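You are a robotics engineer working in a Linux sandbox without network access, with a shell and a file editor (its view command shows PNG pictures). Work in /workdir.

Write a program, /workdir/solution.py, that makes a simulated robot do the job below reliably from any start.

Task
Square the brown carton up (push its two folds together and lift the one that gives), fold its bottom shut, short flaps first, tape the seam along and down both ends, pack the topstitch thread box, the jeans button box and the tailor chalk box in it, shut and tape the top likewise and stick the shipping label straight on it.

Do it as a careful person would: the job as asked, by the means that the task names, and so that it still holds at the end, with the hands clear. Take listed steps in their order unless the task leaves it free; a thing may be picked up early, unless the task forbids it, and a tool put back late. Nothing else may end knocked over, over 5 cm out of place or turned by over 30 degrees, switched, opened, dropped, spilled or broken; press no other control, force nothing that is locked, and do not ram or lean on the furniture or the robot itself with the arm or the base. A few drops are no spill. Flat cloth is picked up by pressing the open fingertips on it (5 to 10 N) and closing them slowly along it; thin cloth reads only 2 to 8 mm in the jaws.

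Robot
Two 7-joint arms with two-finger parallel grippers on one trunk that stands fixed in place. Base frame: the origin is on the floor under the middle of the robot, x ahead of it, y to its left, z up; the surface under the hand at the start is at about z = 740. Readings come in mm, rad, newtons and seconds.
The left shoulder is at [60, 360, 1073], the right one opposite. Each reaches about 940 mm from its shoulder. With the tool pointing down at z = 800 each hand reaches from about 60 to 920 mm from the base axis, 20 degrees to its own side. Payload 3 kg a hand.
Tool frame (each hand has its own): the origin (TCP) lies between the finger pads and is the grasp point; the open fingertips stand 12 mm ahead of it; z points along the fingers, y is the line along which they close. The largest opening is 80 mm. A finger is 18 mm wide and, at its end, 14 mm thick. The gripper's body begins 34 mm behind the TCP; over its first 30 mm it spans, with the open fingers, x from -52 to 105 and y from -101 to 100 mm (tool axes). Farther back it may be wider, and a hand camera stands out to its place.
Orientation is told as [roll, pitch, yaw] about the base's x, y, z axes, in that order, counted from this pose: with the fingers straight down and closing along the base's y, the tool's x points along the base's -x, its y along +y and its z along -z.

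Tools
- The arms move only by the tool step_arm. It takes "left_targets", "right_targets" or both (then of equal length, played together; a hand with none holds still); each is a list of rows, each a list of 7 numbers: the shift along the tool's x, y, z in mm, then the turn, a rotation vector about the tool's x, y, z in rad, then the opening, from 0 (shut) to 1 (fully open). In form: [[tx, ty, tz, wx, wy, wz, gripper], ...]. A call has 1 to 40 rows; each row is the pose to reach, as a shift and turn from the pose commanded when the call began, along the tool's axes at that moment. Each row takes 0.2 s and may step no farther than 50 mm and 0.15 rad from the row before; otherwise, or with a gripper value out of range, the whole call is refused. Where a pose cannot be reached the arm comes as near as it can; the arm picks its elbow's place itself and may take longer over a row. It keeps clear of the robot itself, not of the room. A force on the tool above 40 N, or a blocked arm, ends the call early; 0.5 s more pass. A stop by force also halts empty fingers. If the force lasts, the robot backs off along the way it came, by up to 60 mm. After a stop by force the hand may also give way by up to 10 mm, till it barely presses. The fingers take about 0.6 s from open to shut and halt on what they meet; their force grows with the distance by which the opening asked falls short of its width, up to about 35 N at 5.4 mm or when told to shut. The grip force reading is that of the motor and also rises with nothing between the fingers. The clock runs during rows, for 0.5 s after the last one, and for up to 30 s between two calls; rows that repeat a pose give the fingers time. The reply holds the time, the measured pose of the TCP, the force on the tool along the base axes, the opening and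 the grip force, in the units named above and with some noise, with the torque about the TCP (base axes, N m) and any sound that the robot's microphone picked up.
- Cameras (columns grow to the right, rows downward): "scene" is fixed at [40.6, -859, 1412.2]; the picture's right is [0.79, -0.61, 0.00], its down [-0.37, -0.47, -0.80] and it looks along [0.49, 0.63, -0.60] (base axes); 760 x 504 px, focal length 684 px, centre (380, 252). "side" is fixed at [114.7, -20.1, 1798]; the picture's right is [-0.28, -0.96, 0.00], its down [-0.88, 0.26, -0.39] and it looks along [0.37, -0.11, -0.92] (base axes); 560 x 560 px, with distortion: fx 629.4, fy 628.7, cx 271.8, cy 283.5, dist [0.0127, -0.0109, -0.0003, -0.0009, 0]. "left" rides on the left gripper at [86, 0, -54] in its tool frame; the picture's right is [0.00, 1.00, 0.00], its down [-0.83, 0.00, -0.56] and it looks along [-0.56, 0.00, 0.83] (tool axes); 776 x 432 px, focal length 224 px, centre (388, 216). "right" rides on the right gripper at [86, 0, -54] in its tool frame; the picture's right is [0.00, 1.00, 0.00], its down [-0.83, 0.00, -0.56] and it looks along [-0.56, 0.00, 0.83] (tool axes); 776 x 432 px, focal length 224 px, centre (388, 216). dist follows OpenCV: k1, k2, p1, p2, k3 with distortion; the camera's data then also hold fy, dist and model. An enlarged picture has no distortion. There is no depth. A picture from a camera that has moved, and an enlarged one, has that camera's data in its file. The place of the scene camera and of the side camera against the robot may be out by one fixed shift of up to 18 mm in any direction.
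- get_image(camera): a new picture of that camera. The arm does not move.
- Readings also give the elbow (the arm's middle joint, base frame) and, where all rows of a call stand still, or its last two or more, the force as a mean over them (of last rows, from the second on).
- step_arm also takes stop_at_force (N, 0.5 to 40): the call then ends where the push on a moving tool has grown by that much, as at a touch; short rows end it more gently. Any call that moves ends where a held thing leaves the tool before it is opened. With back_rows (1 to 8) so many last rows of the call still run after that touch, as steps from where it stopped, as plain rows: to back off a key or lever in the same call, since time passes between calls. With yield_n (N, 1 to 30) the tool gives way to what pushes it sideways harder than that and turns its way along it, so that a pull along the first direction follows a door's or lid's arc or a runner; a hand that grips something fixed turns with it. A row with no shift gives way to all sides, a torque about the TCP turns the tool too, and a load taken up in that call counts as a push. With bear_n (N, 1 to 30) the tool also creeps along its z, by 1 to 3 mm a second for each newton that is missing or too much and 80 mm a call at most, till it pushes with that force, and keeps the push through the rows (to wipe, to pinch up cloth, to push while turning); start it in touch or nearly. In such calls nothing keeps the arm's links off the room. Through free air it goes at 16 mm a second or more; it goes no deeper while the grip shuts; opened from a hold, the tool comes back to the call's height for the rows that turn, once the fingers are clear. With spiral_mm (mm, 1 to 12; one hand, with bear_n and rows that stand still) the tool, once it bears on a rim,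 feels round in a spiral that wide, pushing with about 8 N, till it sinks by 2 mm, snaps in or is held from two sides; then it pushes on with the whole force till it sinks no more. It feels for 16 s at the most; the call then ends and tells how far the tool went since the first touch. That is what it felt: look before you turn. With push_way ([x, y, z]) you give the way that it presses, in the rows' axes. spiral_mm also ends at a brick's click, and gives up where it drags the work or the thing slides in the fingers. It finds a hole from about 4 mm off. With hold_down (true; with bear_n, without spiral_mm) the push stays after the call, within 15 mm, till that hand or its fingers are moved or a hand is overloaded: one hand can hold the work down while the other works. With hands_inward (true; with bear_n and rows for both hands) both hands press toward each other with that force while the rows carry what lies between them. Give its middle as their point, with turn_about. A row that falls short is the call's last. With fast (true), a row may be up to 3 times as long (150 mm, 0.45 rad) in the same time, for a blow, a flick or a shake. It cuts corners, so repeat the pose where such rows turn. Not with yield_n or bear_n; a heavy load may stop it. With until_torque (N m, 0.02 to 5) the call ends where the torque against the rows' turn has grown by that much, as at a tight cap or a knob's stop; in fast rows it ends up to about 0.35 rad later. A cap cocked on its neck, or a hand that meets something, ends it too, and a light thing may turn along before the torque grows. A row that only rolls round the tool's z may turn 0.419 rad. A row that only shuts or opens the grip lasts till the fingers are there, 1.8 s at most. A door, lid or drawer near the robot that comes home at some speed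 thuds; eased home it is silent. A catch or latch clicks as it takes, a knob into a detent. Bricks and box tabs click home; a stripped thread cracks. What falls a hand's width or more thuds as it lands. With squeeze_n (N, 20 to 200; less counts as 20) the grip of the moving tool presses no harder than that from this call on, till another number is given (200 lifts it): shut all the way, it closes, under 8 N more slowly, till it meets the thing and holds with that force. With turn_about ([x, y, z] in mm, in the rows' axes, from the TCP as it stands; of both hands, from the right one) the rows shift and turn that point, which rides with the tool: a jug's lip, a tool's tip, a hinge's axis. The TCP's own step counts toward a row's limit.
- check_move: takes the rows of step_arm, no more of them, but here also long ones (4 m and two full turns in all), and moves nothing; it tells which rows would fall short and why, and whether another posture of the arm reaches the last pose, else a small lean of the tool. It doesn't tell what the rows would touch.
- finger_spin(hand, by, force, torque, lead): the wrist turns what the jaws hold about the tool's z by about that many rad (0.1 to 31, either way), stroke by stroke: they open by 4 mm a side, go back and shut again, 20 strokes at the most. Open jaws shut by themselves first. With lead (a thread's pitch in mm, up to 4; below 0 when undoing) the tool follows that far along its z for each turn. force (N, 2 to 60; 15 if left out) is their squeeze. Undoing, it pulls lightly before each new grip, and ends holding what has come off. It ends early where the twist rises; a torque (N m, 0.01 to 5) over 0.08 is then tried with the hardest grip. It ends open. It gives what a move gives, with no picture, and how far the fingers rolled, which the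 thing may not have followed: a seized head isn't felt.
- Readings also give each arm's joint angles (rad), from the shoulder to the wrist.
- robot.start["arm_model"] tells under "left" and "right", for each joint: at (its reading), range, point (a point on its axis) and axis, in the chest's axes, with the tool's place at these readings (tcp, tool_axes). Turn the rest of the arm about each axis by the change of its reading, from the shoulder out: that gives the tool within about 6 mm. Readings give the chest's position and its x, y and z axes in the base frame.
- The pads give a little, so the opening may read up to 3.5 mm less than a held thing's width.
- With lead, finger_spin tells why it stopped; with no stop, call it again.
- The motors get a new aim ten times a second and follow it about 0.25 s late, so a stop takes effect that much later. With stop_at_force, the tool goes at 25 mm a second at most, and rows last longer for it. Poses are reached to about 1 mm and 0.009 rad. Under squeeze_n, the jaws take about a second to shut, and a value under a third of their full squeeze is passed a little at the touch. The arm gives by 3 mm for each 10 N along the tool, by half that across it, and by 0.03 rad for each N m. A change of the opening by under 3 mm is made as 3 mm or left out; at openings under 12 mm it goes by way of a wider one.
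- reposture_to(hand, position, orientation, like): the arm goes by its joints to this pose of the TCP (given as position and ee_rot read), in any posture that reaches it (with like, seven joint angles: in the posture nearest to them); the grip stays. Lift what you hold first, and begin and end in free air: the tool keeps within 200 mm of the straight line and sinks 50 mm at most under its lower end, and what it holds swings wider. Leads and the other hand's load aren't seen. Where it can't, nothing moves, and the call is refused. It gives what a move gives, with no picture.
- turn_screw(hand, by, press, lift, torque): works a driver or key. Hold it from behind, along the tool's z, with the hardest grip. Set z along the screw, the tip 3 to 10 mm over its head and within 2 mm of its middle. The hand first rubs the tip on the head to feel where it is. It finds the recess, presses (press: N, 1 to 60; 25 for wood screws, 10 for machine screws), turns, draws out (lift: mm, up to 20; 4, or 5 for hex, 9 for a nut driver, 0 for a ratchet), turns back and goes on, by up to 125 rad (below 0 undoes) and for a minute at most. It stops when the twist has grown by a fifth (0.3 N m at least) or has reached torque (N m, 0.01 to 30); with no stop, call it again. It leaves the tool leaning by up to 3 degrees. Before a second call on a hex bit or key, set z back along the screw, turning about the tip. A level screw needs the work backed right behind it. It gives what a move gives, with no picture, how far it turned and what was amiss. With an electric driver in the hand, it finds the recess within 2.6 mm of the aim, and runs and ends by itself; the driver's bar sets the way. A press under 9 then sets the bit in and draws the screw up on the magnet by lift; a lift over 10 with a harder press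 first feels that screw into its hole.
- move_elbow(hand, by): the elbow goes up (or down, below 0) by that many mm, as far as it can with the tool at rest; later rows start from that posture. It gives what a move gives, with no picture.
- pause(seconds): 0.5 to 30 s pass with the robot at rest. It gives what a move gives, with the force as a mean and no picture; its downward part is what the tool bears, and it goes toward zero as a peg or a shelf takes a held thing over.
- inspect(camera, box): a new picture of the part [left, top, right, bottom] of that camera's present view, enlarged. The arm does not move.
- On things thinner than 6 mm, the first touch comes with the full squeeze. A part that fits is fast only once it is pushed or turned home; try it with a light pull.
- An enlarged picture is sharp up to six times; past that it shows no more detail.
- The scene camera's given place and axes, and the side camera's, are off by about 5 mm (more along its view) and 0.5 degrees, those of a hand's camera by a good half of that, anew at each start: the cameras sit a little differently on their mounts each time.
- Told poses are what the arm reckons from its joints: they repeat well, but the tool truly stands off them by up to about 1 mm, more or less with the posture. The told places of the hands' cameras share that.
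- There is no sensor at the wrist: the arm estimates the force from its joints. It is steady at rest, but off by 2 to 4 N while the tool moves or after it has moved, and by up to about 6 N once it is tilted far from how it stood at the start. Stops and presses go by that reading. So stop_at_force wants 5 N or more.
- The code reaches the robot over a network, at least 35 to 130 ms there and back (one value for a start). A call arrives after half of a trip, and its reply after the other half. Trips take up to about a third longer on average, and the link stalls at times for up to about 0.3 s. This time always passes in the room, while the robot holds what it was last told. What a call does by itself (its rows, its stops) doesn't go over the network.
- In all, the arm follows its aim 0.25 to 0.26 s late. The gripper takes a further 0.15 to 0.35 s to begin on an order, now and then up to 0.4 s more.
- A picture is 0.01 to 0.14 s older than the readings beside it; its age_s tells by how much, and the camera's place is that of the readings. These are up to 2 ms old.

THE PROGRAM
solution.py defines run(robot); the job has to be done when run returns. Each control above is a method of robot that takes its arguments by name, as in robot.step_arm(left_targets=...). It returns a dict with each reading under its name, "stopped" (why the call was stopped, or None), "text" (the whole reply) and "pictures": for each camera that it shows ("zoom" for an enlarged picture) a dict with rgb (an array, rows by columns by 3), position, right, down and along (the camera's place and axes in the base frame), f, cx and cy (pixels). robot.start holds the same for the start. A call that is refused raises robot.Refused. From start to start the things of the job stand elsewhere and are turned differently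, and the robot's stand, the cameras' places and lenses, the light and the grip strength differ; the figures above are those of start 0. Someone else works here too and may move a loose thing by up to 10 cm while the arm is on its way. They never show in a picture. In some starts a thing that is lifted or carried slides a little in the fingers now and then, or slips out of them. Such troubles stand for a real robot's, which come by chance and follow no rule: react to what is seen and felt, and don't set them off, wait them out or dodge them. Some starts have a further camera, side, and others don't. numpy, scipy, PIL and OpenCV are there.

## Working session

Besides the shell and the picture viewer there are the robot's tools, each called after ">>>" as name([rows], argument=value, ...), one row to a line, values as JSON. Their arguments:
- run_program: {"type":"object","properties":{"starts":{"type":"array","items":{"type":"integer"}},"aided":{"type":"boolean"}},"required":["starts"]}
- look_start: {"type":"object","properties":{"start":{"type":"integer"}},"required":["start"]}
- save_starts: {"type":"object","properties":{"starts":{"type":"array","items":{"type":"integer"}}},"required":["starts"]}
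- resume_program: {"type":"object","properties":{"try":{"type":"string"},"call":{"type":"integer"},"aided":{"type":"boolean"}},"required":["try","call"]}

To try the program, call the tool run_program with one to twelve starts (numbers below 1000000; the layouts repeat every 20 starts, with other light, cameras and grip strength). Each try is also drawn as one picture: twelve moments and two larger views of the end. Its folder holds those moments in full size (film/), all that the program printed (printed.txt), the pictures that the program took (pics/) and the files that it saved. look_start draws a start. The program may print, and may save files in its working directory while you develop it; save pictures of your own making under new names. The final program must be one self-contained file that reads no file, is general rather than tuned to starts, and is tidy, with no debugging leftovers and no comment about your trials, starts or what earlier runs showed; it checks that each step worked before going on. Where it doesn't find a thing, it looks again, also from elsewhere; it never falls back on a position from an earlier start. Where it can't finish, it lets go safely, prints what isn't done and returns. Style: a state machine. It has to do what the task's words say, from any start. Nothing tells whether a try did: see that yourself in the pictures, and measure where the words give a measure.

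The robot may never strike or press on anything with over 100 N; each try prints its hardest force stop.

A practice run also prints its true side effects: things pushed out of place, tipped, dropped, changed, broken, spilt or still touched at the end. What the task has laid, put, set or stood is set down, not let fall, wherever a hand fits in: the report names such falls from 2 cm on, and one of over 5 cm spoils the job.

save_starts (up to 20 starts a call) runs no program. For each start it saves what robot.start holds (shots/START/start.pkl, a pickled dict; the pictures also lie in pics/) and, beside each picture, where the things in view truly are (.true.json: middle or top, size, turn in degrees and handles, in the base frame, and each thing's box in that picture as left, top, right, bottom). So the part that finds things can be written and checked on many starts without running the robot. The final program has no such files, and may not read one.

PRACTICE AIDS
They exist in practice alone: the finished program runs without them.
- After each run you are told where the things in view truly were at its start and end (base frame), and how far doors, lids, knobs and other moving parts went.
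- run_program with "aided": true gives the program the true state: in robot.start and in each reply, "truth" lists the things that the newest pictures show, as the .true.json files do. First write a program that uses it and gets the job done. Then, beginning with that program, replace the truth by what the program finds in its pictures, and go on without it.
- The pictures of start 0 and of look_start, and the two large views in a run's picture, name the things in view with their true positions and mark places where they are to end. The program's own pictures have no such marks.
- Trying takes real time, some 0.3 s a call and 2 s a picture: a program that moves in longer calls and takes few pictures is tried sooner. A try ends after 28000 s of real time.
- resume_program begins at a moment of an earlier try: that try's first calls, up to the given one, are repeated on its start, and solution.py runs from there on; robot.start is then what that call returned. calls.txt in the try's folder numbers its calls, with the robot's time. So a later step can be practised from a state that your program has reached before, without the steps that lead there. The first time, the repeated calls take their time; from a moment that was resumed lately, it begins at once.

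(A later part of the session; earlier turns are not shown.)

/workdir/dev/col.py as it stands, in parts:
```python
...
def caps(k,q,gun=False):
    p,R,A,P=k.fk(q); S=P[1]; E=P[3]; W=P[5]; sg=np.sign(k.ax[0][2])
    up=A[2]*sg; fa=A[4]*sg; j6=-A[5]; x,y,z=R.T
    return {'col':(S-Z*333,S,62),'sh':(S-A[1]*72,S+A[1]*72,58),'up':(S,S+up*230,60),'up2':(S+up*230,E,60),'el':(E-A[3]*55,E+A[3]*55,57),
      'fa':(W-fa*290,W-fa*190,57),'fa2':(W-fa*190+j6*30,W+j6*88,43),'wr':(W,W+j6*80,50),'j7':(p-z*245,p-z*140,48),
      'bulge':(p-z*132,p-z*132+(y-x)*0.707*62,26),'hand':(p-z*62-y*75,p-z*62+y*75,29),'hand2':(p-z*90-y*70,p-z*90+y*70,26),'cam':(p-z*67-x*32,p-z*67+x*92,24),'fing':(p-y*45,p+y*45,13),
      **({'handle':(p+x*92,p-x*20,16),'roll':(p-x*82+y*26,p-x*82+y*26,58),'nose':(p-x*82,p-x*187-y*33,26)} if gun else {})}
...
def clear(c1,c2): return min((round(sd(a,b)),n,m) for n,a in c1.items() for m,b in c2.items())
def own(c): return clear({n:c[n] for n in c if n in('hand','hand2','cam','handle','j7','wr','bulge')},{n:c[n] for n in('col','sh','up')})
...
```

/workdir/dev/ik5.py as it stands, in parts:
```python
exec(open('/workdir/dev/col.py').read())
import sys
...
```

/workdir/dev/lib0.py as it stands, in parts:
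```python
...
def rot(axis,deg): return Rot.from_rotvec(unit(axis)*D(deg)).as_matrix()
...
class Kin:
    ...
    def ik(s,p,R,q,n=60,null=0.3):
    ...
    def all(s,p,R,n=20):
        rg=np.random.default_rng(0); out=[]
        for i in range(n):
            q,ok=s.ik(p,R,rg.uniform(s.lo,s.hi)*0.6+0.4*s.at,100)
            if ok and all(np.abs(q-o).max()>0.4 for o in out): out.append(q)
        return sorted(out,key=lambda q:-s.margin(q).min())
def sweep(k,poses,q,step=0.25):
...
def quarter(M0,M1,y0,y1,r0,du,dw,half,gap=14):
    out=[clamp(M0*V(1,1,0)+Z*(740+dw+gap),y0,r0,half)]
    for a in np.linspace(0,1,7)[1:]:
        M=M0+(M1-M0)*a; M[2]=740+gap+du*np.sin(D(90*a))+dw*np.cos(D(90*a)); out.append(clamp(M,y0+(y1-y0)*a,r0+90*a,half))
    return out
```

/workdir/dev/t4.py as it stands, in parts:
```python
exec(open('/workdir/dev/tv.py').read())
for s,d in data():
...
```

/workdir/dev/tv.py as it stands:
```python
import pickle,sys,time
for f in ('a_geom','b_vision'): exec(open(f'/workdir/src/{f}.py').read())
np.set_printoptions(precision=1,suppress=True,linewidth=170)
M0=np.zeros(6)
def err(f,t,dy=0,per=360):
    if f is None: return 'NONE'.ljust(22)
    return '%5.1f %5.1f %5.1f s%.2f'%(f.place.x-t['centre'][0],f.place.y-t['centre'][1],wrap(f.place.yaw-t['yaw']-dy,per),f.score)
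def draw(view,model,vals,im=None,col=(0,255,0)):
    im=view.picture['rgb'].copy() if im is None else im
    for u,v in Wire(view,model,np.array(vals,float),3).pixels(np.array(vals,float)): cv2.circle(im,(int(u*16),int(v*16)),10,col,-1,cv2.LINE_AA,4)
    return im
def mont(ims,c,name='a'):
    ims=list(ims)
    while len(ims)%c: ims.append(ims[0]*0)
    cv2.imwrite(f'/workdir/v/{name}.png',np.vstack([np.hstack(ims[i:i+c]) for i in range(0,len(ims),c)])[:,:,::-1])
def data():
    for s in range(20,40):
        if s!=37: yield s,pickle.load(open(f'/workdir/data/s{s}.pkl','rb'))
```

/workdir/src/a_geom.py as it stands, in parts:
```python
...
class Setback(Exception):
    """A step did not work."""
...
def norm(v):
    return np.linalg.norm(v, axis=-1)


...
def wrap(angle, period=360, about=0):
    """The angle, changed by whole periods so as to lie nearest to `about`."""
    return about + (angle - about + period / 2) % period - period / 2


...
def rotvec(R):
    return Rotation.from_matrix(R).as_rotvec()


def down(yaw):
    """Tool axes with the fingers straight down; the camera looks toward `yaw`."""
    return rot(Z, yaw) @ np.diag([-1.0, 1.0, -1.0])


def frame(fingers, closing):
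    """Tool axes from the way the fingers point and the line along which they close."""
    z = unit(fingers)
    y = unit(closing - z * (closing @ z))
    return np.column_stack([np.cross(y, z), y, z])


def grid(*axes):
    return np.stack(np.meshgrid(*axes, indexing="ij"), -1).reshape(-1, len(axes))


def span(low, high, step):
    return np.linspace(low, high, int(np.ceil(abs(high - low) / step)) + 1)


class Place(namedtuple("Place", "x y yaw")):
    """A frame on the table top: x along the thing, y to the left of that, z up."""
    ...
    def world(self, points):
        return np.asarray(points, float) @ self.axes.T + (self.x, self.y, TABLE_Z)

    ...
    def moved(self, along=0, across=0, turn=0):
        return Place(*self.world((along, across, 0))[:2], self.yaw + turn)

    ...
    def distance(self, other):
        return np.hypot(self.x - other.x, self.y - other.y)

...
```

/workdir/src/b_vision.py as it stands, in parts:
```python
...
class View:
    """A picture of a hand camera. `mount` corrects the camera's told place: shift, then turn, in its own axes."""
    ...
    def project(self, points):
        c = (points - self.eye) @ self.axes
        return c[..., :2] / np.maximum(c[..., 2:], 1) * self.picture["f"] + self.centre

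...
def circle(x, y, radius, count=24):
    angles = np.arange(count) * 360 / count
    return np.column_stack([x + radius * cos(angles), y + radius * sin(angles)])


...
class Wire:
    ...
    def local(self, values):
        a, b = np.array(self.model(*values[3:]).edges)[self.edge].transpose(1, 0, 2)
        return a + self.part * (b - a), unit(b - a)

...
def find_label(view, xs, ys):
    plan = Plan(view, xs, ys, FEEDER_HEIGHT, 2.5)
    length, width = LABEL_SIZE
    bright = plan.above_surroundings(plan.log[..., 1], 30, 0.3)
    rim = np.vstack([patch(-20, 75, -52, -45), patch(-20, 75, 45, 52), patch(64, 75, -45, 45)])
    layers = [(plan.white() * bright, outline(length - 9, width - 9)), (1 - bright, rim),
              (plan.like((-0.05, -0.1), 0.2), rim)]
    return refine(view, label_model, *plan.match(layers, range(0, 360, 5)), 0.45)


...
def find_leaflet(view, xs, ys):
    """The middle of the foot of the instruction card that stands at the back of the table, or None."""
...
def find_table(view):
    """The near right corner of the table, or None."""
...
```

```bash
cd /workdir/src; sed -i 's/return refine(view, label_model, \*plan.match(layers, range(0, 360, 5)), 0.45)/return refine(view, label_model, *plan.match(layers, range(-90, 91, 5)), 0.45)/' b_vision.py
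cat > c_arms.py <<'E'


# ---------------------------------------------------------------- arms and cameras

Pose = namedtuple("Pose", "p R opening", defaults=(None, None, None))   # what is None stays as it is
HIGH = TABLE_Z + 340                                                    # a tool up here passes over everything


def placed(ways, place):
    """Waypoints, each {hand: pose}, taken from the frame of a place into the base frame."""
    return [{hand: Pose(None if p is None else place.world(p), None if R is None else place.axes @ R, opening)
             for hand, (p, R, opening) in way.items()} for way in ways]


def only(hand, *poses):
    return [{hand: pose} for pose in poses]


def shifted(pose, shift):
    return pose._replace(p=pose.p + shift)


def heading(hand, p):
    """The direction from a hand's shoulder to a point."""
    return np.degrees(np.arctan2(p[1] - 360 * SIDE[hand], p[0] - 60))


def upright_posture(hand, pose):
    """Joint angles, in rad, with the elbow up and the wrist unwound, for a tool that points about down."""
    way = heading(hand, pose.p)
    roll = wrap(np.degrees(np.arctan2(-pose.R[0, 1], pose.R[1, 1])) - way, 360, -43 * SIDE[hand])
    return [np.radians(-SIDE[hand] * way), 0.1, 0, 2.1, 0, 1.0, np.radians(SIDE[hand] * roll)]


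def look_pose(target, azimuth, elevation, distance):
    """The tool's pose from which its camera has the target in the middle of the part that the fingers leave free."""
    R = rot(Z, azimuth) @ rot(Y, elevation - 70) @ down(0)
    way = rot(Z, azimuth) @ vec(cos(elevation), 0, -sin(elevation))
    return Pose(target - distance * way - R @ vec(86, 0, -54), R, 80)


class Arms:
    """Moves the tools through waypoints in the base frame and keeps track of the commanded poses."""

    def __init__(self, robot):
        self.robot, self.reply, self.heard = robot, robot.start, ""
        self.aim = {hand: Pose(*self.pose(hand)[:2], self.width(hand)) for hand in HANDS}

    def call(self, control, **arguments):
        try:
            reply = getattr(self.robot, control)(**arguments)
        except self.robot.Refused as refusal:
            raise Setback(f"{control} was refused: {refusal}") from None
        if "left_position" in reply:
            self.reply = reply
        self.heard += " ".join(line for line in reply["text"].splitlines() if "heard" in line)
        return reply

    def pose(self, hand):
        R = Rotation.from_euler("xyz", self.reply[hand + "_ee_rot"]).as_matrix() @ down(0)
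        return Pose(np.array(self.reply[hand + "_position"]), R)

    def width(self, hand):
        return self.reply[hand + "_grip_width"]

    def force(self, hand):
        return np.array(self.reply[hand + "_ft_force"])

    def sync(self, *hands):
        for hand in hands:
            self.aim[hand] = Pose(*self.pose(hand)[:2], self.aim[hand].opening)

    def pause(self, seconds=0.6):
        self.call("pause", seconds=seconds)

    def steps(self, ways, speed, spin):
        """The waypoints, split into steps of one row each."""
        now = {hand: self.aim[hand] for hand in HANDS if any(hand in way for way in ways)}
        for way in ways:
            goal = {hand: Pose(*(old if new is None else new for old, new in zip(now[hand], way.get(hand, Pose()))))
                    for hand in now}
            shifts = {hand: goal[hand].p - now[hand].p for hand in now}
            turns = {hand: rotvec(now[hand].R.T @ goal[hand].R) for hand in now}
            seconds = max(max(norm(shifts[hand]) / speed, np.degrees(norm(turns[hand])) / spin) for hand in now)
            count = max(1, int(np.ceil(seconds / 0.2 - 1e-6)))
            for part in np.arange(1, count + 1) / count:
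                yield {hand: Pose(now[hand].p + part * shifts[hand],
                                  now[hand].R @ Rotation.from_rotvec(part * turns[hand]).as_matrix(),
                                  goal[hand].opening) for hand in now}
            now = goal

    def row(self, hand, pose):
        p, R, _ = self.aim[hand]
        return [float(v) for v in (*(R.T @ (pose.p - p)), *rotvec(R.T @ pose.R), np.clip(pose.opening / 80, 0, 1))]

    def move(self, ways, speed=200, spin=35, **options):
        """Runs through the waypoints at mm and degrees a second. Tells whether a touch that was asked for ended it."""
        steps = list(self.steps(ways, speed, spin))
        while steps:
            rows = {hand: [self.row(hand, step[hand]) for step in steps[:40]] for hand in steps[0]}
            wide = [i for each in rows.values() for i, row in enumerate(each) if norm(row[3:6]) > 2.6]
            count = min(wide + [len(steps), 40])
            reply = self.call("step_arm", **{hand + "_targets": rows[hand][:count] for hand in rows}, **options)
            self.aim.update(steps[count - 1])
            steps = steps[count:]
            if reply["stopped"] and "as much as was asked" in reply["text"]:
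                self.sync(*rows)
                return True
            if reply["stopped"] or "out of reach" in reply["text"]:
                self.sync(*HANDS)
                raise Setback("the arm was stopped" if reply["stopped"] else "a pose was out of reach")
            if "bear_n" in options:
                self.sync(*rows)
        return False

    def go(self, hand, *poses, **options):
        return self.move(only(hand, *poses), **options)

    def by(self, hand, shift, **options):
        return self.go(hand, shifted(self.aim[hand], shift), **options)

    def grip(self, hand, opening, **options):
        """Sets the fingers and gives the width at which they end."""
        self.go(hand, Pose(opening=opening), Pose(), **options)
        self.pause()
        return self.width(hand)

    def rise(self, *hands):
        low = {hand: Pose(vec(*self.aim[hand].p[:2], HIGH)) for hand in hands if self.aim[hand].p[2] < HIGH - 10}
        if low:
            self.move([low])

    def travel(self, hand, pose, posture=None):
        """Goes up, and then by the joints to a pose in free air, with the arm in a known posture."""
        self.rise(hand)
        if pose.opening is not None and pose.opening != self.aim[hand].opening:
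            self.go(hand, Pose(opening=pose.opening))
        reply = self.call("reposture_to", hand=hand, position=pose.p.tolist(),
                          orientation=Rotation.from_matrix(pose.R @ down(0)).as_euler("xyz").tolist(),
                          like=[float(q) for q in posture or upright_posture(hand, pose)])
        self.sync(hand)
        if reply["stopped"] or norm(self.aim[hand].p - pose.p) > 15:
            self.sync(*HANDS)
            raise Setback("the arm did not get there")


class Cameras:
    """The two hand cameras."""

    def __init__(self, arms):
        self.arms = arms
        self.mounts = {hand: np.zeros(6) for hand in HANDS}
        self.first = {hand: (arms.robot.start["pictures"][hand], arms.pose(hand)) for hand in HANDS}

    def view(self, hand, points=None):
        """A new picture; enlarged, if points are given, to the part that holds them."""
        if points is None:
            picture = self.arms.call("get_image", camera=hand)["pictures"][hand]
        else:
            picture = self.arms.call("inspect", camera=hand, box=self.box(hand, points))["pictures"]["zoom"]
        return View(picture, self.mounts[hand], self.arms.width(hand))

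    def box(self, hand, points):
        (picture, then), now = self.first[hand], self.arms.pose(hand)
        pixels = View(picture, self.mounts[hand]).project((points - now.p) @ now.R @ then.R.T + then.p)
        size = np.array(picture["rgb"].shape[1::-1])
        low = np.clip(pixels.min(0), 0, size - 60)
        return [int(v) for v in (*low, *np.clip(pixels.max(0), low + 60, size))]
E
cat > d_paths.py <<'E'


# ---------------------------------------------------------------- paths, each in the frame of its thing
# The flat or lying carton: x across the folds, from the middle of the lower long wall; y toward the top flaps.
# The standing carton: x along the seam, from its middle.

ACROSS, ALONG, TURNED = -90, 18, -5     # the seam's yaw for the short flaps, for long flaps and tape, after turning over
Stance = namedtuple("Stance", "middle top")     # heights of the middle of the walls and of the shut upper end
BOTTOM_UP, UPRIGHT = Stance(126.0, 179.0), Stance(51.0, 104.0)
ROLLER = vec(-187, -33.5, 0)            # the tape gun's roller, in the frame of the tool that holds it
GUN_GRIP = Pose(vec(-48, -15.5, 29), down(0), 44)


def fold_stop(angle):
    """The left fingers as a stop at the left fold. The hand leans out of the way as the wall rises."""
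    lean = np.interp(angle, (35, 70), (0, 30))
    R = rot(Y, -lean)
    return Pose(vec(-112, 0, 5 + 0.3 * lean) + R @ vec(-9, 0, 9), R @ down(0), 64)


def fold_arc(angle):
    """Where the right fold is, when the short walls stand at this angle."""
    return vec(110 + 150 * cos(angle), 0, 150 * sin(angle))


def fold_pusher(angle):
    return Pose(fold_arc(angle) + vec(9, 0, 9), down(180), 64)


def lift_fold(touch, start):
    """From a touch on the right fold, squeezes the folds together and carries that fold up to nearly upright."""
    angles = [a for a in (3, 6, 9, 12, 18, 25, 35, 45, 52, 60, 65, 70, 75, 80, 84) if a > start]
    squeezes = np.interp(angles, (3, 6, 12, 25, 45), (6, 12, 11, 6, 4))
    return [{"left": fold_stop(angle), "right": Pose(touch + fold_arc(angle) - fold_arc(start) - squeeze * X)}
            for angle, squeeze in zip(angles, squeezes)]


def bend_over(corner, start):
    """Presses the upper corner far past square and lets it come back, since the creases spring back by half."""
    angles = [a for a in range(90, 146, 5) if a > start] + [135, 120, 105, 90]
    return only("right", *(Pose(corner + fold_arc(angle) - fold_arc(start)) for angle in angles))


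def tube_pinch(angle, slant):
    """The left fingers about the upper long flap at the bottom end of the lying carton."""
    return Pose(vec(WIDTH * cos(angle) - 30, -119, WIDTH * sin(angle) + 1), frame(rot(Z, -slant) @ Y, Z), 40)


def on_flap(hinge, out, angle, reach, tips, inner=False):
    """The TCP's place at which the fingertips, given from the TCP, lie on a flap that is folded inward by the angle."""
    along = Z * cos(angle) - out * sin(angle)
    normal = (Z * sin(angle) + out * cos(angle)) * (-1 if inner else 1)
    return hinge + along * (reach - np.mean(tips @ along)) + normal * (2 - min(tips @ normal))


def short_flap_way(stance, angle, up=0, back=0):
    """Both hands, each with its inner finger on a short flap."""
    way = {}
    for hand in HANDS:
        out = -SIDE[hand] * X
        R = rot(Y, -SIDE[hand] * np.interp(angle, (110, 160), (30, 8))) @ down(90)
        tips = np.array([R @ vec(0, -SIDE[hand] * y, 12) for y in (40, 54)])
        reach = np.interp(angle, (0, 90, 135), (55, 48, 36))
        p = on_flap(out * 112 + Z * (stance.middle + SHORT_HINGE), out, angle, reach, tips)
        way[hand] = Pose(p + up * Z + back * out, R, 80)
    return way


def long_flap_way(stance, angle, up=0, back=0, inner=False):
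    """Both hands, each with both fingers on the outer or the inner face of a long flap."""
    way = {}
    for hand in HANDS:
        out = SIDE[hand] * Y
        R = rot(X, -SIDE[hand] * (25 if inner else 32)) @ down(-90 * SIDE[hand])
        tips = np.array([R @ vec(x, 0, 12) for x in (-9, 9)])
        reach = 58 if inner else np.interp(angle, (0, 90), (55, 48))
        p = on_flap(out * WIDTH / 2 + Z * (stance.middle + LONG_HINGE), out, angle, reach, tips, inner)
        way[hand] = Pose(p + up * Z + back * out, R, 80)
    return way


def gun_way(stance, x, h, lean, y=0):
    """The gun with its roller at x and at h over the top. The handle leans toward the near end by `lean`."""
    R = rot(Y, -lean) @ frame(Y, X)
    return {"right": Pose(vec(x, y, stance.top + h) - R @ ROLLER, R)}


# The roller's x, its height over the top and the gun's lean, from the far wall to the cut at the near wall.
TAPE_START = (135, -42, -10)
TAPE_FAR_END = ((121, -42, -10), (121, -6, -10), (124, 6, -10), (123, 17, -10), (116, 19, -10), (107, 17, -10),
                (104, 11, -10), (60, 11, -10))
TAPE_TOP = ((0, 11, 0), (-40, 11, 10), (-90, 11, 20))
TAPE_NEAR_END = ((-110, 10, 20), (-125, 12, 35), (-134, 6, 48), (-134, -15, 48), (-124, -15, 48), (-124, -40, 48))
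TAPE_CUT = ((-124, -40, 36), (-165, -45, 30))


def flap_press(stance, h):
    """The left fingers on both long flaps, near the end that is taped last."""
    return Pose(vec(-70, 0, stance.top + 12 + h), down(0), 64 if h > 0 else 48)


def edge_hold(stance, h, out=0):
    """The left fingers on the left edge of the top, clear of the gun."""
    R = rot(X, -35) @ down(-90)
    return Pose(vec(10, 66 + out, stance.top + 5 + h) - 12 * R[:, 2], R, 56)


def clamp_way(middle, yaw, roll, half):
    """Both hands with their fingertips `half` to each side of a point, rolled with the carton about its cross axis."""
    way = {}
    for hand in HANDS:
        out = SIDE[hand] * (rot(Z, yaw) @ Y)
        R = rot(out, SIDE[hand] * roll) @ frame(-out, np.cross(out, Z)) @ rot(Y, 12 * cos(roll))
        way[hand] = Pose(middle + out * (half + 9 * abs(R[:, 0] @ out)) - 12 * R[:, 2], R, 80)
    return way


CLAMP = 73.25
CLAMP_POSTURES = {"left": (1.0, 0.5, -0.1, 2.1, 2.66, 0.8, -2.85), "right": (-0.2, 0.46, 0, 2.2, 0.8, 1.3, -2.7)}
Quarter = namedtuple("Quarter", "start end yaws roll")
QUARTERS = (Quarter(vec(-50, 0, 149), vec(19, -29, 163), (0, -15), 0),
            Quarter(vec(-61, -7.5, 163), vec(36, -41, 113), (-15, TURNED - ALONG), 90))


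def quarter_turn(quarter):
    """Lifts the clamped carton a little and rolls it forward onto its next side."""
    ways = []
    for part in np.linspace(0, 1, 7):
        middle = quarter.start + part * (quarter.end - quarter.start)
        middle[2] = 14 + quarter.start[2] * cos(90 * part) + quarter.end[2] * sin(90 * part)
        ways.append(clamp_way(middle, np.interp(part, (0, 1), quarter.yaws), quarter.roll + 90 * part, CLAMP))
    return ways


def good_grip(name, offset=0, turn=0):
    """The left fingers about the top of a box, across its width, with the camera tipped up."""
    _, width, height = GOODS[name].size
    return Pose(vec(offset, 0, height + 1), down(turn) @ rot(Y, 15), width + 12)


def label_hold(pitch):
    """Tool axes with the fingers pointing forward and down, one over the other."""
    return frame(vec(cos(pitch), 0, -sin(pitch)), Z) @ rot(Y, 15)


LABEL_POSTURE = (0.03, 0.54, 0.72, 2.31, -1.76, 1.1, 0.69)
LABEL_MIDDLE = vec(0, 34, UPRIGHT.top)


# ---------------------------------------------------------------- room on the table

Block = namedtuple("Block", "place length width height slope", defaults=(0,))


def blocks_of(name, place):
    """The room that a thing takes."""
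    if name in GOODS:
        return [Block(place, *GOODS[name].size)]
    if name == "label":
        return [Block(place.moved(22), 120, 120, FEEDER_HEIGHT + 2), Block(place, *LABEL_SIZE, FEEDER_HEIGHT + 2)]
    if name == "gun":
        return [Block(place.moved(-86, -15), 130, 24, 46), Block(place.moved(30, 10), 116, 108, 60),
                Block(place.moved(110, -32, -35), 100, 36, 57)]
    return [Block(place.moved(150), 300, 430, 270, 60)] if name == "leaflet" else []


def clearance(points, blocks):
    """About how far the nearest of the points is from the blocks."""
    least = 100.0
    for block in blocks:
        x, y, h = block.place.local(points).T
        gaps = np.maximum(np.maximum(abs(x) - block.length / 2, abs(y) - block.width / 2), h - block.height)
        if block.slope:
            gaps = np.maximum(gaps, h * cos(block.slope) - (x + block.length / 2) * sin(block.slope))
        least = min(least, gaps.min())
    return least


def hand_points(pose):
    """Points on the fingers, body, camera and wrist of a hand."""
    half = (80 if pose.opening is None else pose.opening) / 2
    fingers = grid((-9, 9), (half, half + 14), (12, -5)), grid((-9, 9), [half + 26], [-25])
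    parts = [*fingers, *(finger * (1, -1, 1) for finger in fingers), grid((-18, 18), span(-101, 101, 26), (-34, -110)),
             grid([-52], (-17, 17), (-47, -83)), grid((50, 78, 96, 113), (-18, 18), (-44, -88))]
    for x, y, radius, z in ((0, 0, 46, -115), (0, 0, 48, -180), (0, 0, 50, -245), (-44, 44, 26, -132)):
        parts.append(np.insert(circle(x, y, radius, 8), 2, z, 1))
    return np.vstack(parts) @ pose.R.T + pose.p


def swept(ways):
    return np.vstack([hand_points(pose) for way in ways for pose in way.values()])


def footprint(x0, x1, y0, y1):
    return grid(span(x0, x1, 25), span(y0, y1, 25), [0])


FLAT_FOOTPRINT = footprint(-112, 262, -128, 128)


def squaring_room():
    ways = [{"left": fold_stop(a), "right": fold_pusher(a)} for a in (2, 12, 55, 84)]
    ways += only("left", shifted(fold_stop(2), -14 * X), shifted(fold_stop(84), vec(-25, 0, 30)))
    leaning_wall = np.vstack([grid([-110 - h], span(-128, 128, 32), [h]) for h in (35, 55, 75, 106)])
    return np.vstack([swept(ways + only("right", shifted(fold_pusher(2), 9 * X))), FLAT_FOOTPRINT, leaning_wall])


def standing_room():
    ways = [clamp_way(q.start, q.yaws[0], q.roll, 100) for q in QUARTERS]
    ways += [clamp_way(q.end, q.yaws[1], q.roll + 90, 100) for q in QUARTERS] + quarter_turn(QUARTERS[0])[1:4]
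    ways += [gun_way(UPRIGHT, *TAPE_START), gun_way(UPRIGHT, *TAPE_START, y=-120)]
    gun = gun_way(UPRIGHT, *TAPE_START)["right"]
    roll = np.insert(circle(-82, 26, 56, 12), 2, 0, 1) @ gun.R.T + gun.p
    turning = np.vstack([np.insert(circle(0, 0, radius, 36), 2, 0, 1) for radius in (100, 140)])
    return np.vstack([swept(ways), roll, turning, footprint(-130, 100, -130, 40)])


def roomiest(places, points, blocks, cost):
    """The place with enough room about the points, or the most, at the least cost; and the room there."""
    rooms = [min(clearance(place.world(points), blocks), 22) for place in places]
    best = int(np.argmax([room - cost(place) for room, place in zip(rooms, places)]))
    return places[best], rooms[best]
E
cat > ../dev/t6.py <<'E'
exec(open('/workdir/dev/tv.py').read())
for f in ('c_arms','d_paths'): exec(open(f'/workdir/src/{f}.py').read())
LAY={}
for s,d in data():
    T=d['truth']; R=View(d['R'],M0); tb=find_table(R) or Place(246,-725,0); lf=find_leaflet(R,(500,1050),(-700,400)) or Place(800,-180,0)
    P=lambda n,dy=0: Place(*T[n]['centre'][:2],T[n]['yaw']+dy)
    LAY[s]=dict(table=tb,leaflet=lf,gun=P('red tape gun'),label=P('shipping label',90),flat=P('brown carton'),**{n:P(n) for n in GOODS})
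pickle.dump({s:{k:tuple(v) for k,v in l.items()} for s,l in LAY.items()},open('data/lay.pkl','wb'))
E
cat > ../dev/t7.py <<'E'
exec(open('/workdir/dev/tv.py').read())
for f in ('c_arms','d_paths'): exec(open(f'/workdir/src/{f}.py').read())
LAY={s:{k:Place(*v) for k,v in l.items()} for s,l in pickle.load(open('data/lay.pkl','rb')).items()}
A,B=squaring_room(),standing_room(); print(len(A),len(B))
for s,l in LAY.items():
    t0=time.time(); tb=l['table']; bl=[b for n,p in l.items() if n!='gun' for b in blocks_of(n,p)]; gb=blocks_of('gun',l['gun'])
    Ws=[Place(x,y,ALONG) for x,y in grid(span(420,620,10),span(-350,-190,10)) if x>tb.x+125]
    W,rw=roomiest(Ws,B,bl,lambda p:0.08*p.distance(Place(490,-272,0)))
    Ps=[Place(x,y,a) for x,y,a in grid(span(400,620,10),span(-290,-100,10),span(-110,-70,10)) if min(Place(x,y,a).world([(-110,-50,0),(260,-50,0)])[:,0])>tb.x+25]
    P,rp=roomiest(Ps,A,bl,lambda p:0.06*p.distance(Place(485,-190,0))+0.15*abs(p.yaw+90))
    print(s,np.array(tb)[:2],'W',np.array(W)[:2],'%.0f gun %.0f'%(rw,clearance(W.world(B),gb)),'P0',np.array(P),'%.0f gun %.0f'%(rp,clearance(P.world(A),gb)),'now',np.array(l['flat']),'%.0f'%clearance(l['flat'].world(A),bl),'%.1fs'%(time.time()-t0))
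E
cd ..; python3 dev/t6.py; python3 dev/t7.py
```

```text
1416 1900
20 [ 264. -886.] W [ 460. -310.] 22 gun -1 P0 [ 430. -240.  -70.] 22 gun -12 now [ 402. -168.  -87.] -1 0.4s
21 [ 297. -835.] W [ 440. -270.] 22 gun 14 P0 [ 520. -240. -100.] 22 gun -12 now [ 440. -229. -103.] -17 0.4s
22 [ 294. -871.] W [ 490. -270.] 22 gun 14 P0 [ 410. -290.  -70.] 10 gun -11 now [ 460. -181.  -91.] -5 0.4s
23 [ 297. -730.] W [ 490. -270.] 22 gun -10 P0 [ 480. -230.  -90.] 22 gun -45 now [480. -55. -90.] -7 0.4s
24 [ 348. -925.] W [ 490. -270.] 22 gun 22 P0 [ 510. -290. -100.] 22 gun 2 now [ 579. -286.  -61.] -10 0.3s
25 [ 243. -823.] W [ 430. -250.] 22 gun 14 P0 [ 460. -190.  -80.] 22 gun -2 now [ 434. -122. -110.] -56 0.4s
26 [ 246. -778.] W [ 450. -270.] 22 gun -3 P0 [ 480. -190.  -90.] 22 gun -21 now [ 429. -121.  -84.] 5 0.4s
27 [ 243. -835.] W [ 450. -270.] 22 gun 2 P0 [ 490. -220.  -90.] 22 gun -12 now [ 485. -200.  -90.] 6 0.4s
28 [ 291. -874.] W [ 460. -270.] 22 gun -1 P0 [ 420. -260.  -80.] 22 gun -35 now [ 483. -200.  -95.] 0 0.4s
29 [ 345. -880.] W [ 490. -270.] 22 gun 22 P0 [ 500. -280.  -90.] 10 gun -7 now [ 517. -285. -104.] -16 0.3s
30 [ 342. -778.] W [ 490. -270.] 22 gun 11 P0 [ 490. -200. -100.] 22 gun -7 now [ 500. -113.  -85.] 0 0.3s
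31 [ 246. -736.] W [ 470. -280.] 22 gun -4 P0 [ 480. -190.  -90.] 22 gun -48 now [439. -85.   7.] -62 0.4s
32 [ 291. -778.] W [ 490. -270.] 22 gun -1 P0 [ 470. -250.  -90.] 22 gun -42 now [ 450. -178.  -75.] -13 0.4s
33 [ 300. -823.] W [ 490. -270.] 22 gun 2 P0 [ 490. -280. -110.] 22 gun -9 now [ 456. -199.  -86.] 4 0.4s
34 [ 441. -820.] W [ 570. -270.] 22 gun 20 P0 [ 560. -220.  -70.] 22 gun -12 now [ 561. -190.  -69.] 7 0.2s
35 [ 294. -832.] W [ 490. -270.] 22 gun 14 P0 [ 480. -270.  -90.] 22 gun -11 now [ 400. -143.  -80.] 1 0.4s
36 [ 339. -772.] W [ 490. -270.] 22 gun 12 P0 [ 490. -190.  -90.] 22 gun -41 now [ 471. -160.  -63.] -8 0.3s
38 [ 246 -725] W [ 420. -350.] 4 gun -41 P0 [ 460. -190.  -90.] 22 gun -43 now [346. -50. -87.] -1 0.4s
39 [ 297. -874.] W [ 490. -280.] 22 gun 14 P0 [ 470. -270.  -80.] 22 gun -2 now [ 434. -261.  -71.] 25 0.4s
```

```bash
cd /workdir; cat > dev/t8.py <<'E'
import pickle,sys
G={}; exec(open('/workdir/dev/col.py').read(),G)
for f in ('a_geom','b_vision','c_arms','d_paths'): exec(open(f'/workdir/src/{f}.py').read())
K=G['K']; caps=G['caps']; clear=G['clear']; own=G['own']; sweep=G['sweep']
def follow(ways,q0,gun=False):
    q=dict(q0); res=dict(ok=True,m=(9,0),arm=(999,),own=(999,))
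    for i,w in enumerate(ways):
        for h,p in w.items():
            ok,m,Q=sweep(K[h],[(p.p,p.R)],q[h]); q[h]=Q[-1]; res['ok']&=ok
            if i: res['m']=min(res['m'],(float(m[0]),h[0]+str(m[1])))
        c={h:caps(K[h],q[h],gun and h=='right') for h in q}
        if i and len(c)==2: res['arm']=min(res['arm'],clear(c['left'],c['right']))
        for h in c: res['own']=min(res['own'],own(c[h]))
    return '%s m%s arm%s own%s'%('ok' if res['ok'] else 'NO',res['m'],res['arm'],res['own'][:2])
def up(h,pose): return K[h].ik(pose.p,pose.R,np.array(upright_posture(h,pose)),100)[0]
for W in [Place(490,-272,18),Place(460,-272,18),Place(570,-270,18),Place(490,-330,18),Place(490,-220,18),Place(490,-272,30),Place(450,-272,30),Place(450,-300,40),Place(430,-300,40),Place(430,-250,40),Place(490,-272,40)]:
    print(tuple(W))
    for st in (BOTTOM_UP,UPRIGHT):
        g=placed([{'right':Pose(vec(30,-330,230),down(-10))}],W)[0]['right']
        w=[{'left':flap_press(st,-4),**gun_way(st,140,60,-10,-150)},gun_way(st,*TAPE_START)]+[gun_way(st,*t) for t in TAPE_FAR_END[::3]+TAPE_FAR_END[-1:]]
        w+=[{'left':edge_hold(st,80,140)}]+[gun_way(st,*t) for t in TAPE_TOP]+[{'left':edge_hold(st,-11)}]+[gun_way(st,*t) for t in TAPE_NEAR_END+TAPE_CUT]+[gun_way(st,-165,40,30)]
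        w=placed(w,W); print('  tape',follow(w,{'left':up('left',w[0]['left']),'right':up('right',g)},True))
    w=placed([long_flap_way(UPRIGHT,-42,120,40),long_flap_way(UPRIGHT,-42,0,30),long_flap_way(UPRIGHT,97),long_flap_way(BOTTOM_UP,0,80,40),long_flap_way(BOTTOM_UP,97)],W); print('  long',follow(w,{h:up(h,w[0][h]) for h in HANDS}))
    w=placed([clamp_way(QUARTERS[0].start+Z*90,0,0,130)]+quarter_turn(QUARTERS[0])+quarter_turn(QUARTERS[1]),W); print('  turn',follow(w,{h:np.array(CLAMP_POSTURES[h]) for h in HANDS}))
E
python3 dev/t8.py | tr -d "'"
```

```text
(490, -272, 18)
  tape NO m(0.3, r4) arm(45, hand, roll) own(21, handle)
  tape NO m(0.0, r2) arm(-80, bulge, fa) own(230, wr)
  long ok m(0.61, r4) arm(38, cam, cam) own(253, wr)
  turn ok m(0.12, l5) arm(145, fing, fing) own(220, cam)
(460, -272, 18)
  tape ok m(0.22, r4) arm(45, hand, roll) own(13, handle)
  tape ok m(0.22, r4) arm(45, hand, roll) own(9, handle)
  long ok m(0.52, r4) arm(38, cam, cam) own(222, wr)
  turn ok m(0.05, l5) arm(145, fing, fing) own(191, cam)
(570, -270, 18)
  tape NO m(0.0, r2) arm(-80, hand, fa) own(323, hand)
  tape NO m(0.0, r2) arm(-82, j7, fa) own(284, wr)
  long ok m(0.75, l6) arm(38, cam, cam) own(317, wr)
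  turn ok m(0.29, l5) arm(145, fing, fing) own(296, cam)
(490, -330, 18)
  tape NO m(0.43, r4) arm(45, hand, roll) own(51, handle)
  tape NO m(0.41, r4) arm(45, hand, roll) own(50, handle)
  long ok m(0.63, l6) arm(38, cam, cam) own(265, wr)
  turn ok m(0.07, l5) arm(145, fing, fing) own(242, cam)
(490, -220, 18)
  tape ok m(0.19, r4) arm(45, hand, roll) own(18, handle)
  tape ok m(0.18, r4) arm(45, hand, roll) own(12, handle)
  long ok m(0.6, r4) arm(38, cam, cam) own(247, wr)
  turn ok m(0.18, l5) arm(145, fing, fing) own(208, cam)
(490, -272, 30)
  tape NO m(0.0, r1) arm(-69, cam, el) own(238, wr)
  tape NO m(0.0, r2) arm(-87, j7, fa) own(215, wr)
  long ok m(0.44, l6) arm(38, cam, cam) own(281, wr)
  turn NO m(0.0, l5) arm(144, fing, fing) own(251, j7)
(450, -272, 30)
  tape NO m(0.42, l4) arm(45, hand, roll) own(54, handle)
  tape NO m(0.35, l6) arm(45, hand, roll) own(52, handle)
  long ok m(0.39, l6) arm(38, cam, cam) own(245, wr)
  turn NO m(0.0, l5) arm(145, fing, fing) own(229, cam)
(450, -300, 40)
  tape NO m(0.0, r1) arm(-58, hand, up2) own(169, wr)
  tape NO m(0.0, r1) arm(-92, wr, el) own(209, wr)
  long ok m(0.51, l6) arm(38, cam, cam) own(272, wr)
  turn NO m(0.0, l2) arm(9, fa2, sh) own(231, j7)
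(430, -300, 40)
  tape NO m(0.55, l4) arm(35, j7, el) own(105, handle)
  tape NO m(0.0, r1) arm(-99, wr, el) own(194, wr)
  long ok m(0.53, l6) arm(38, cam, cam) own(254, wr)
  turn NO m(0.0, l2) arm(7, wr, sh) own(229, j7)
(430, -250, 40)
  tape NO m(0.0, r1) arm(-75, hand, el) own(82, wr)
  tape NO m(0.31, l4) arm(45, hand, roll) own(80, handle)
  long ok m(0.39, l7) arm(38, cam, cam) own(231, wr)
  turn NO m(0.0, l5) arm(124, hand, sh) own(203, j7)
(490, -272, 40)
  tape NO m(0.53, l4) arm(24, j7, el) own(129, handle)
  tape NO m(0.0, r2) arm(-84, hand, fa) own(218, wr)
  long ok m(0.46, l6) arm(38, cam, cam) own(285, wr)
  turn NO m(0.0, l5) arm(144, fing, fing) own(245, j7)
```

```bash
cd /workdir; grep -h -E "^\[-?[0-9.]+, " runs/024*/printed.txt runs/041*/printed.txt | tail -12; cat > dev/t9.py <<'E'
exec(open('/workdir/dev/t8.py').read().split("for W in [")[0])
def tape(W,st):
    w=[{'left':flap_press(st,-4),**gun_way(st,*TAPE_START)}]+[gun_way(st,*t) for t in TAPE_FAR_END[::3]+TAPE_FAR_END[-1:]]
    w+=[{'left':edge_hold(st,80,140)}]+[gun_way(st,*t) for t in TAPE_TOP]+[{'left':edge_hold(st,-11)}]+[gun_way(st,*t) for t in TAPE_NEAR_END+TAPE_CUT]+[gun_way(st,-165,40,30)]
    return placed(w,W)
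for W in [Place(490,-272,18),Place(570,-270,18),Place(490,-330,18),Place(450,-300,28),Place(440,-340,28),Place(440,-300,36)]:
    print(tuple(W))
    for st in (UPRIGHT,):
        w=tape(W,st)
        for q in K['right'].all(w[0]['right'].p,w[0]['right'].R,12):
            r=follow(w,{'left':up('left',w[0]['left']),'right':q},True)
            if r[:2]=='ok': print('  ',np.round(q,2).tolist(),r)
E
python3 dev/t9.py | tr -d "'"
```

```text
[-1.37, -0.684, 2.0, 1.468, 0.625, 1.391, 0.955]
[-1.375, -0.374, 2.318, 2.108, 1.107, 0.401, -1.127] [0.098, -0.002, -0.267, 2.309, 0.517, 1.19, -2.372]
[-1.312, -0.993, 2.155, 1.4, 0.489, 1.056, 1.257] [-0.136, 0.682, -0.358, 1.183, 0.602, 2.248, 0.215]
[1.061, 0.133, -0.113, 2.4, 2.752, 0.787, -2.904]
[-0.578, 0.372, 0.089, 2.059, 0.742, 1.88, -2.649]
[0.532, 0.77, 0.145, 1.784, 1.888, 1.016, 0.532] [-0.389, 0.552, -0.11, 2.185, 1.152, 1.571, 0.354]
[0.552, 0.204, 0.244, 1.983, 0.431, 0.721, -1.171] [0.047, -0.339, -0.393, 2.501, 0.337, 1.086, -1.981]
(490, -272, 18)
   [-0.19, 0.81, 0.12, 1.49, 1.22, 1.83, 0.99] ok m(0.28, r4) arm(45, hand, roll) own(41, handle)
   [0.13, 0.83, -0.32, 1.48, 1.46, 2.03, 0.95] ok m(0.28, r4) arm(45, hand, roll) own(49, handle)
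(570, -270, 18)
   [-0.15, 1.12, 0.11, 0.96, 1.28, 1.89, 1.21] ok m(0.48, r4) arm(26, wr, el) own(115, handle)
(490, -330, 18)
   [-0.2, 0.83, 0.0, 1.44, 1.22, 1.95, 0.98] ok m(0.41, r4) arm(45, hand, roll) own(66, handle)
   [-0.5, 0.88, 0.42, 1.46, 0.99, 1.78, 1.05] ok m(0.41, r4) arm(45, hand, roll) own(53, handle)
(450, -300, 28)
   [-0.2, 0.76, 0.14, 1.57, 1.08, 1.93, 0.93] ok m(0.39, l6) arm(45, hand, roll) own(63, handle)
   [0.14, 0.79, -0.31, 1.55, 1.3, 2.12, 0.87] ok m(0.39, l6) arm(45, hand, roll) own(57, handle)
(440, -340, 28)
   [-0.2, 0.74, 0.05, 1.58, 1.07, 2.0, 0.89] ok m(0.43, l6) arm(45, hand, roll) own(83, handle)
   [0.13, 0.78, -0.37, 1.56, 1.27, 2.18, 0.82] ok m(0.43, l6) arm(45, hand, roll) own(69, handle)
   [-0.53, 0.8, 0.48, 1.61, 0.87, 1.83, 0.99] ok m(0.43, l6) arm(45, fa2, sh) own(85, handle)
(440, -300, 36)
   [-0.2, 0.77, 0.21, 1.56, 0.99, 1.96, 0.93] ok m(0.38, l6) arm(45, hand, roll) own(99, handle)
   [0.19, 0.79, -0.3, 1.53, 1.22, 2.17, 0.84] ok m(0.38, l6) arm(45, hand, roll) own(86, handle)
```

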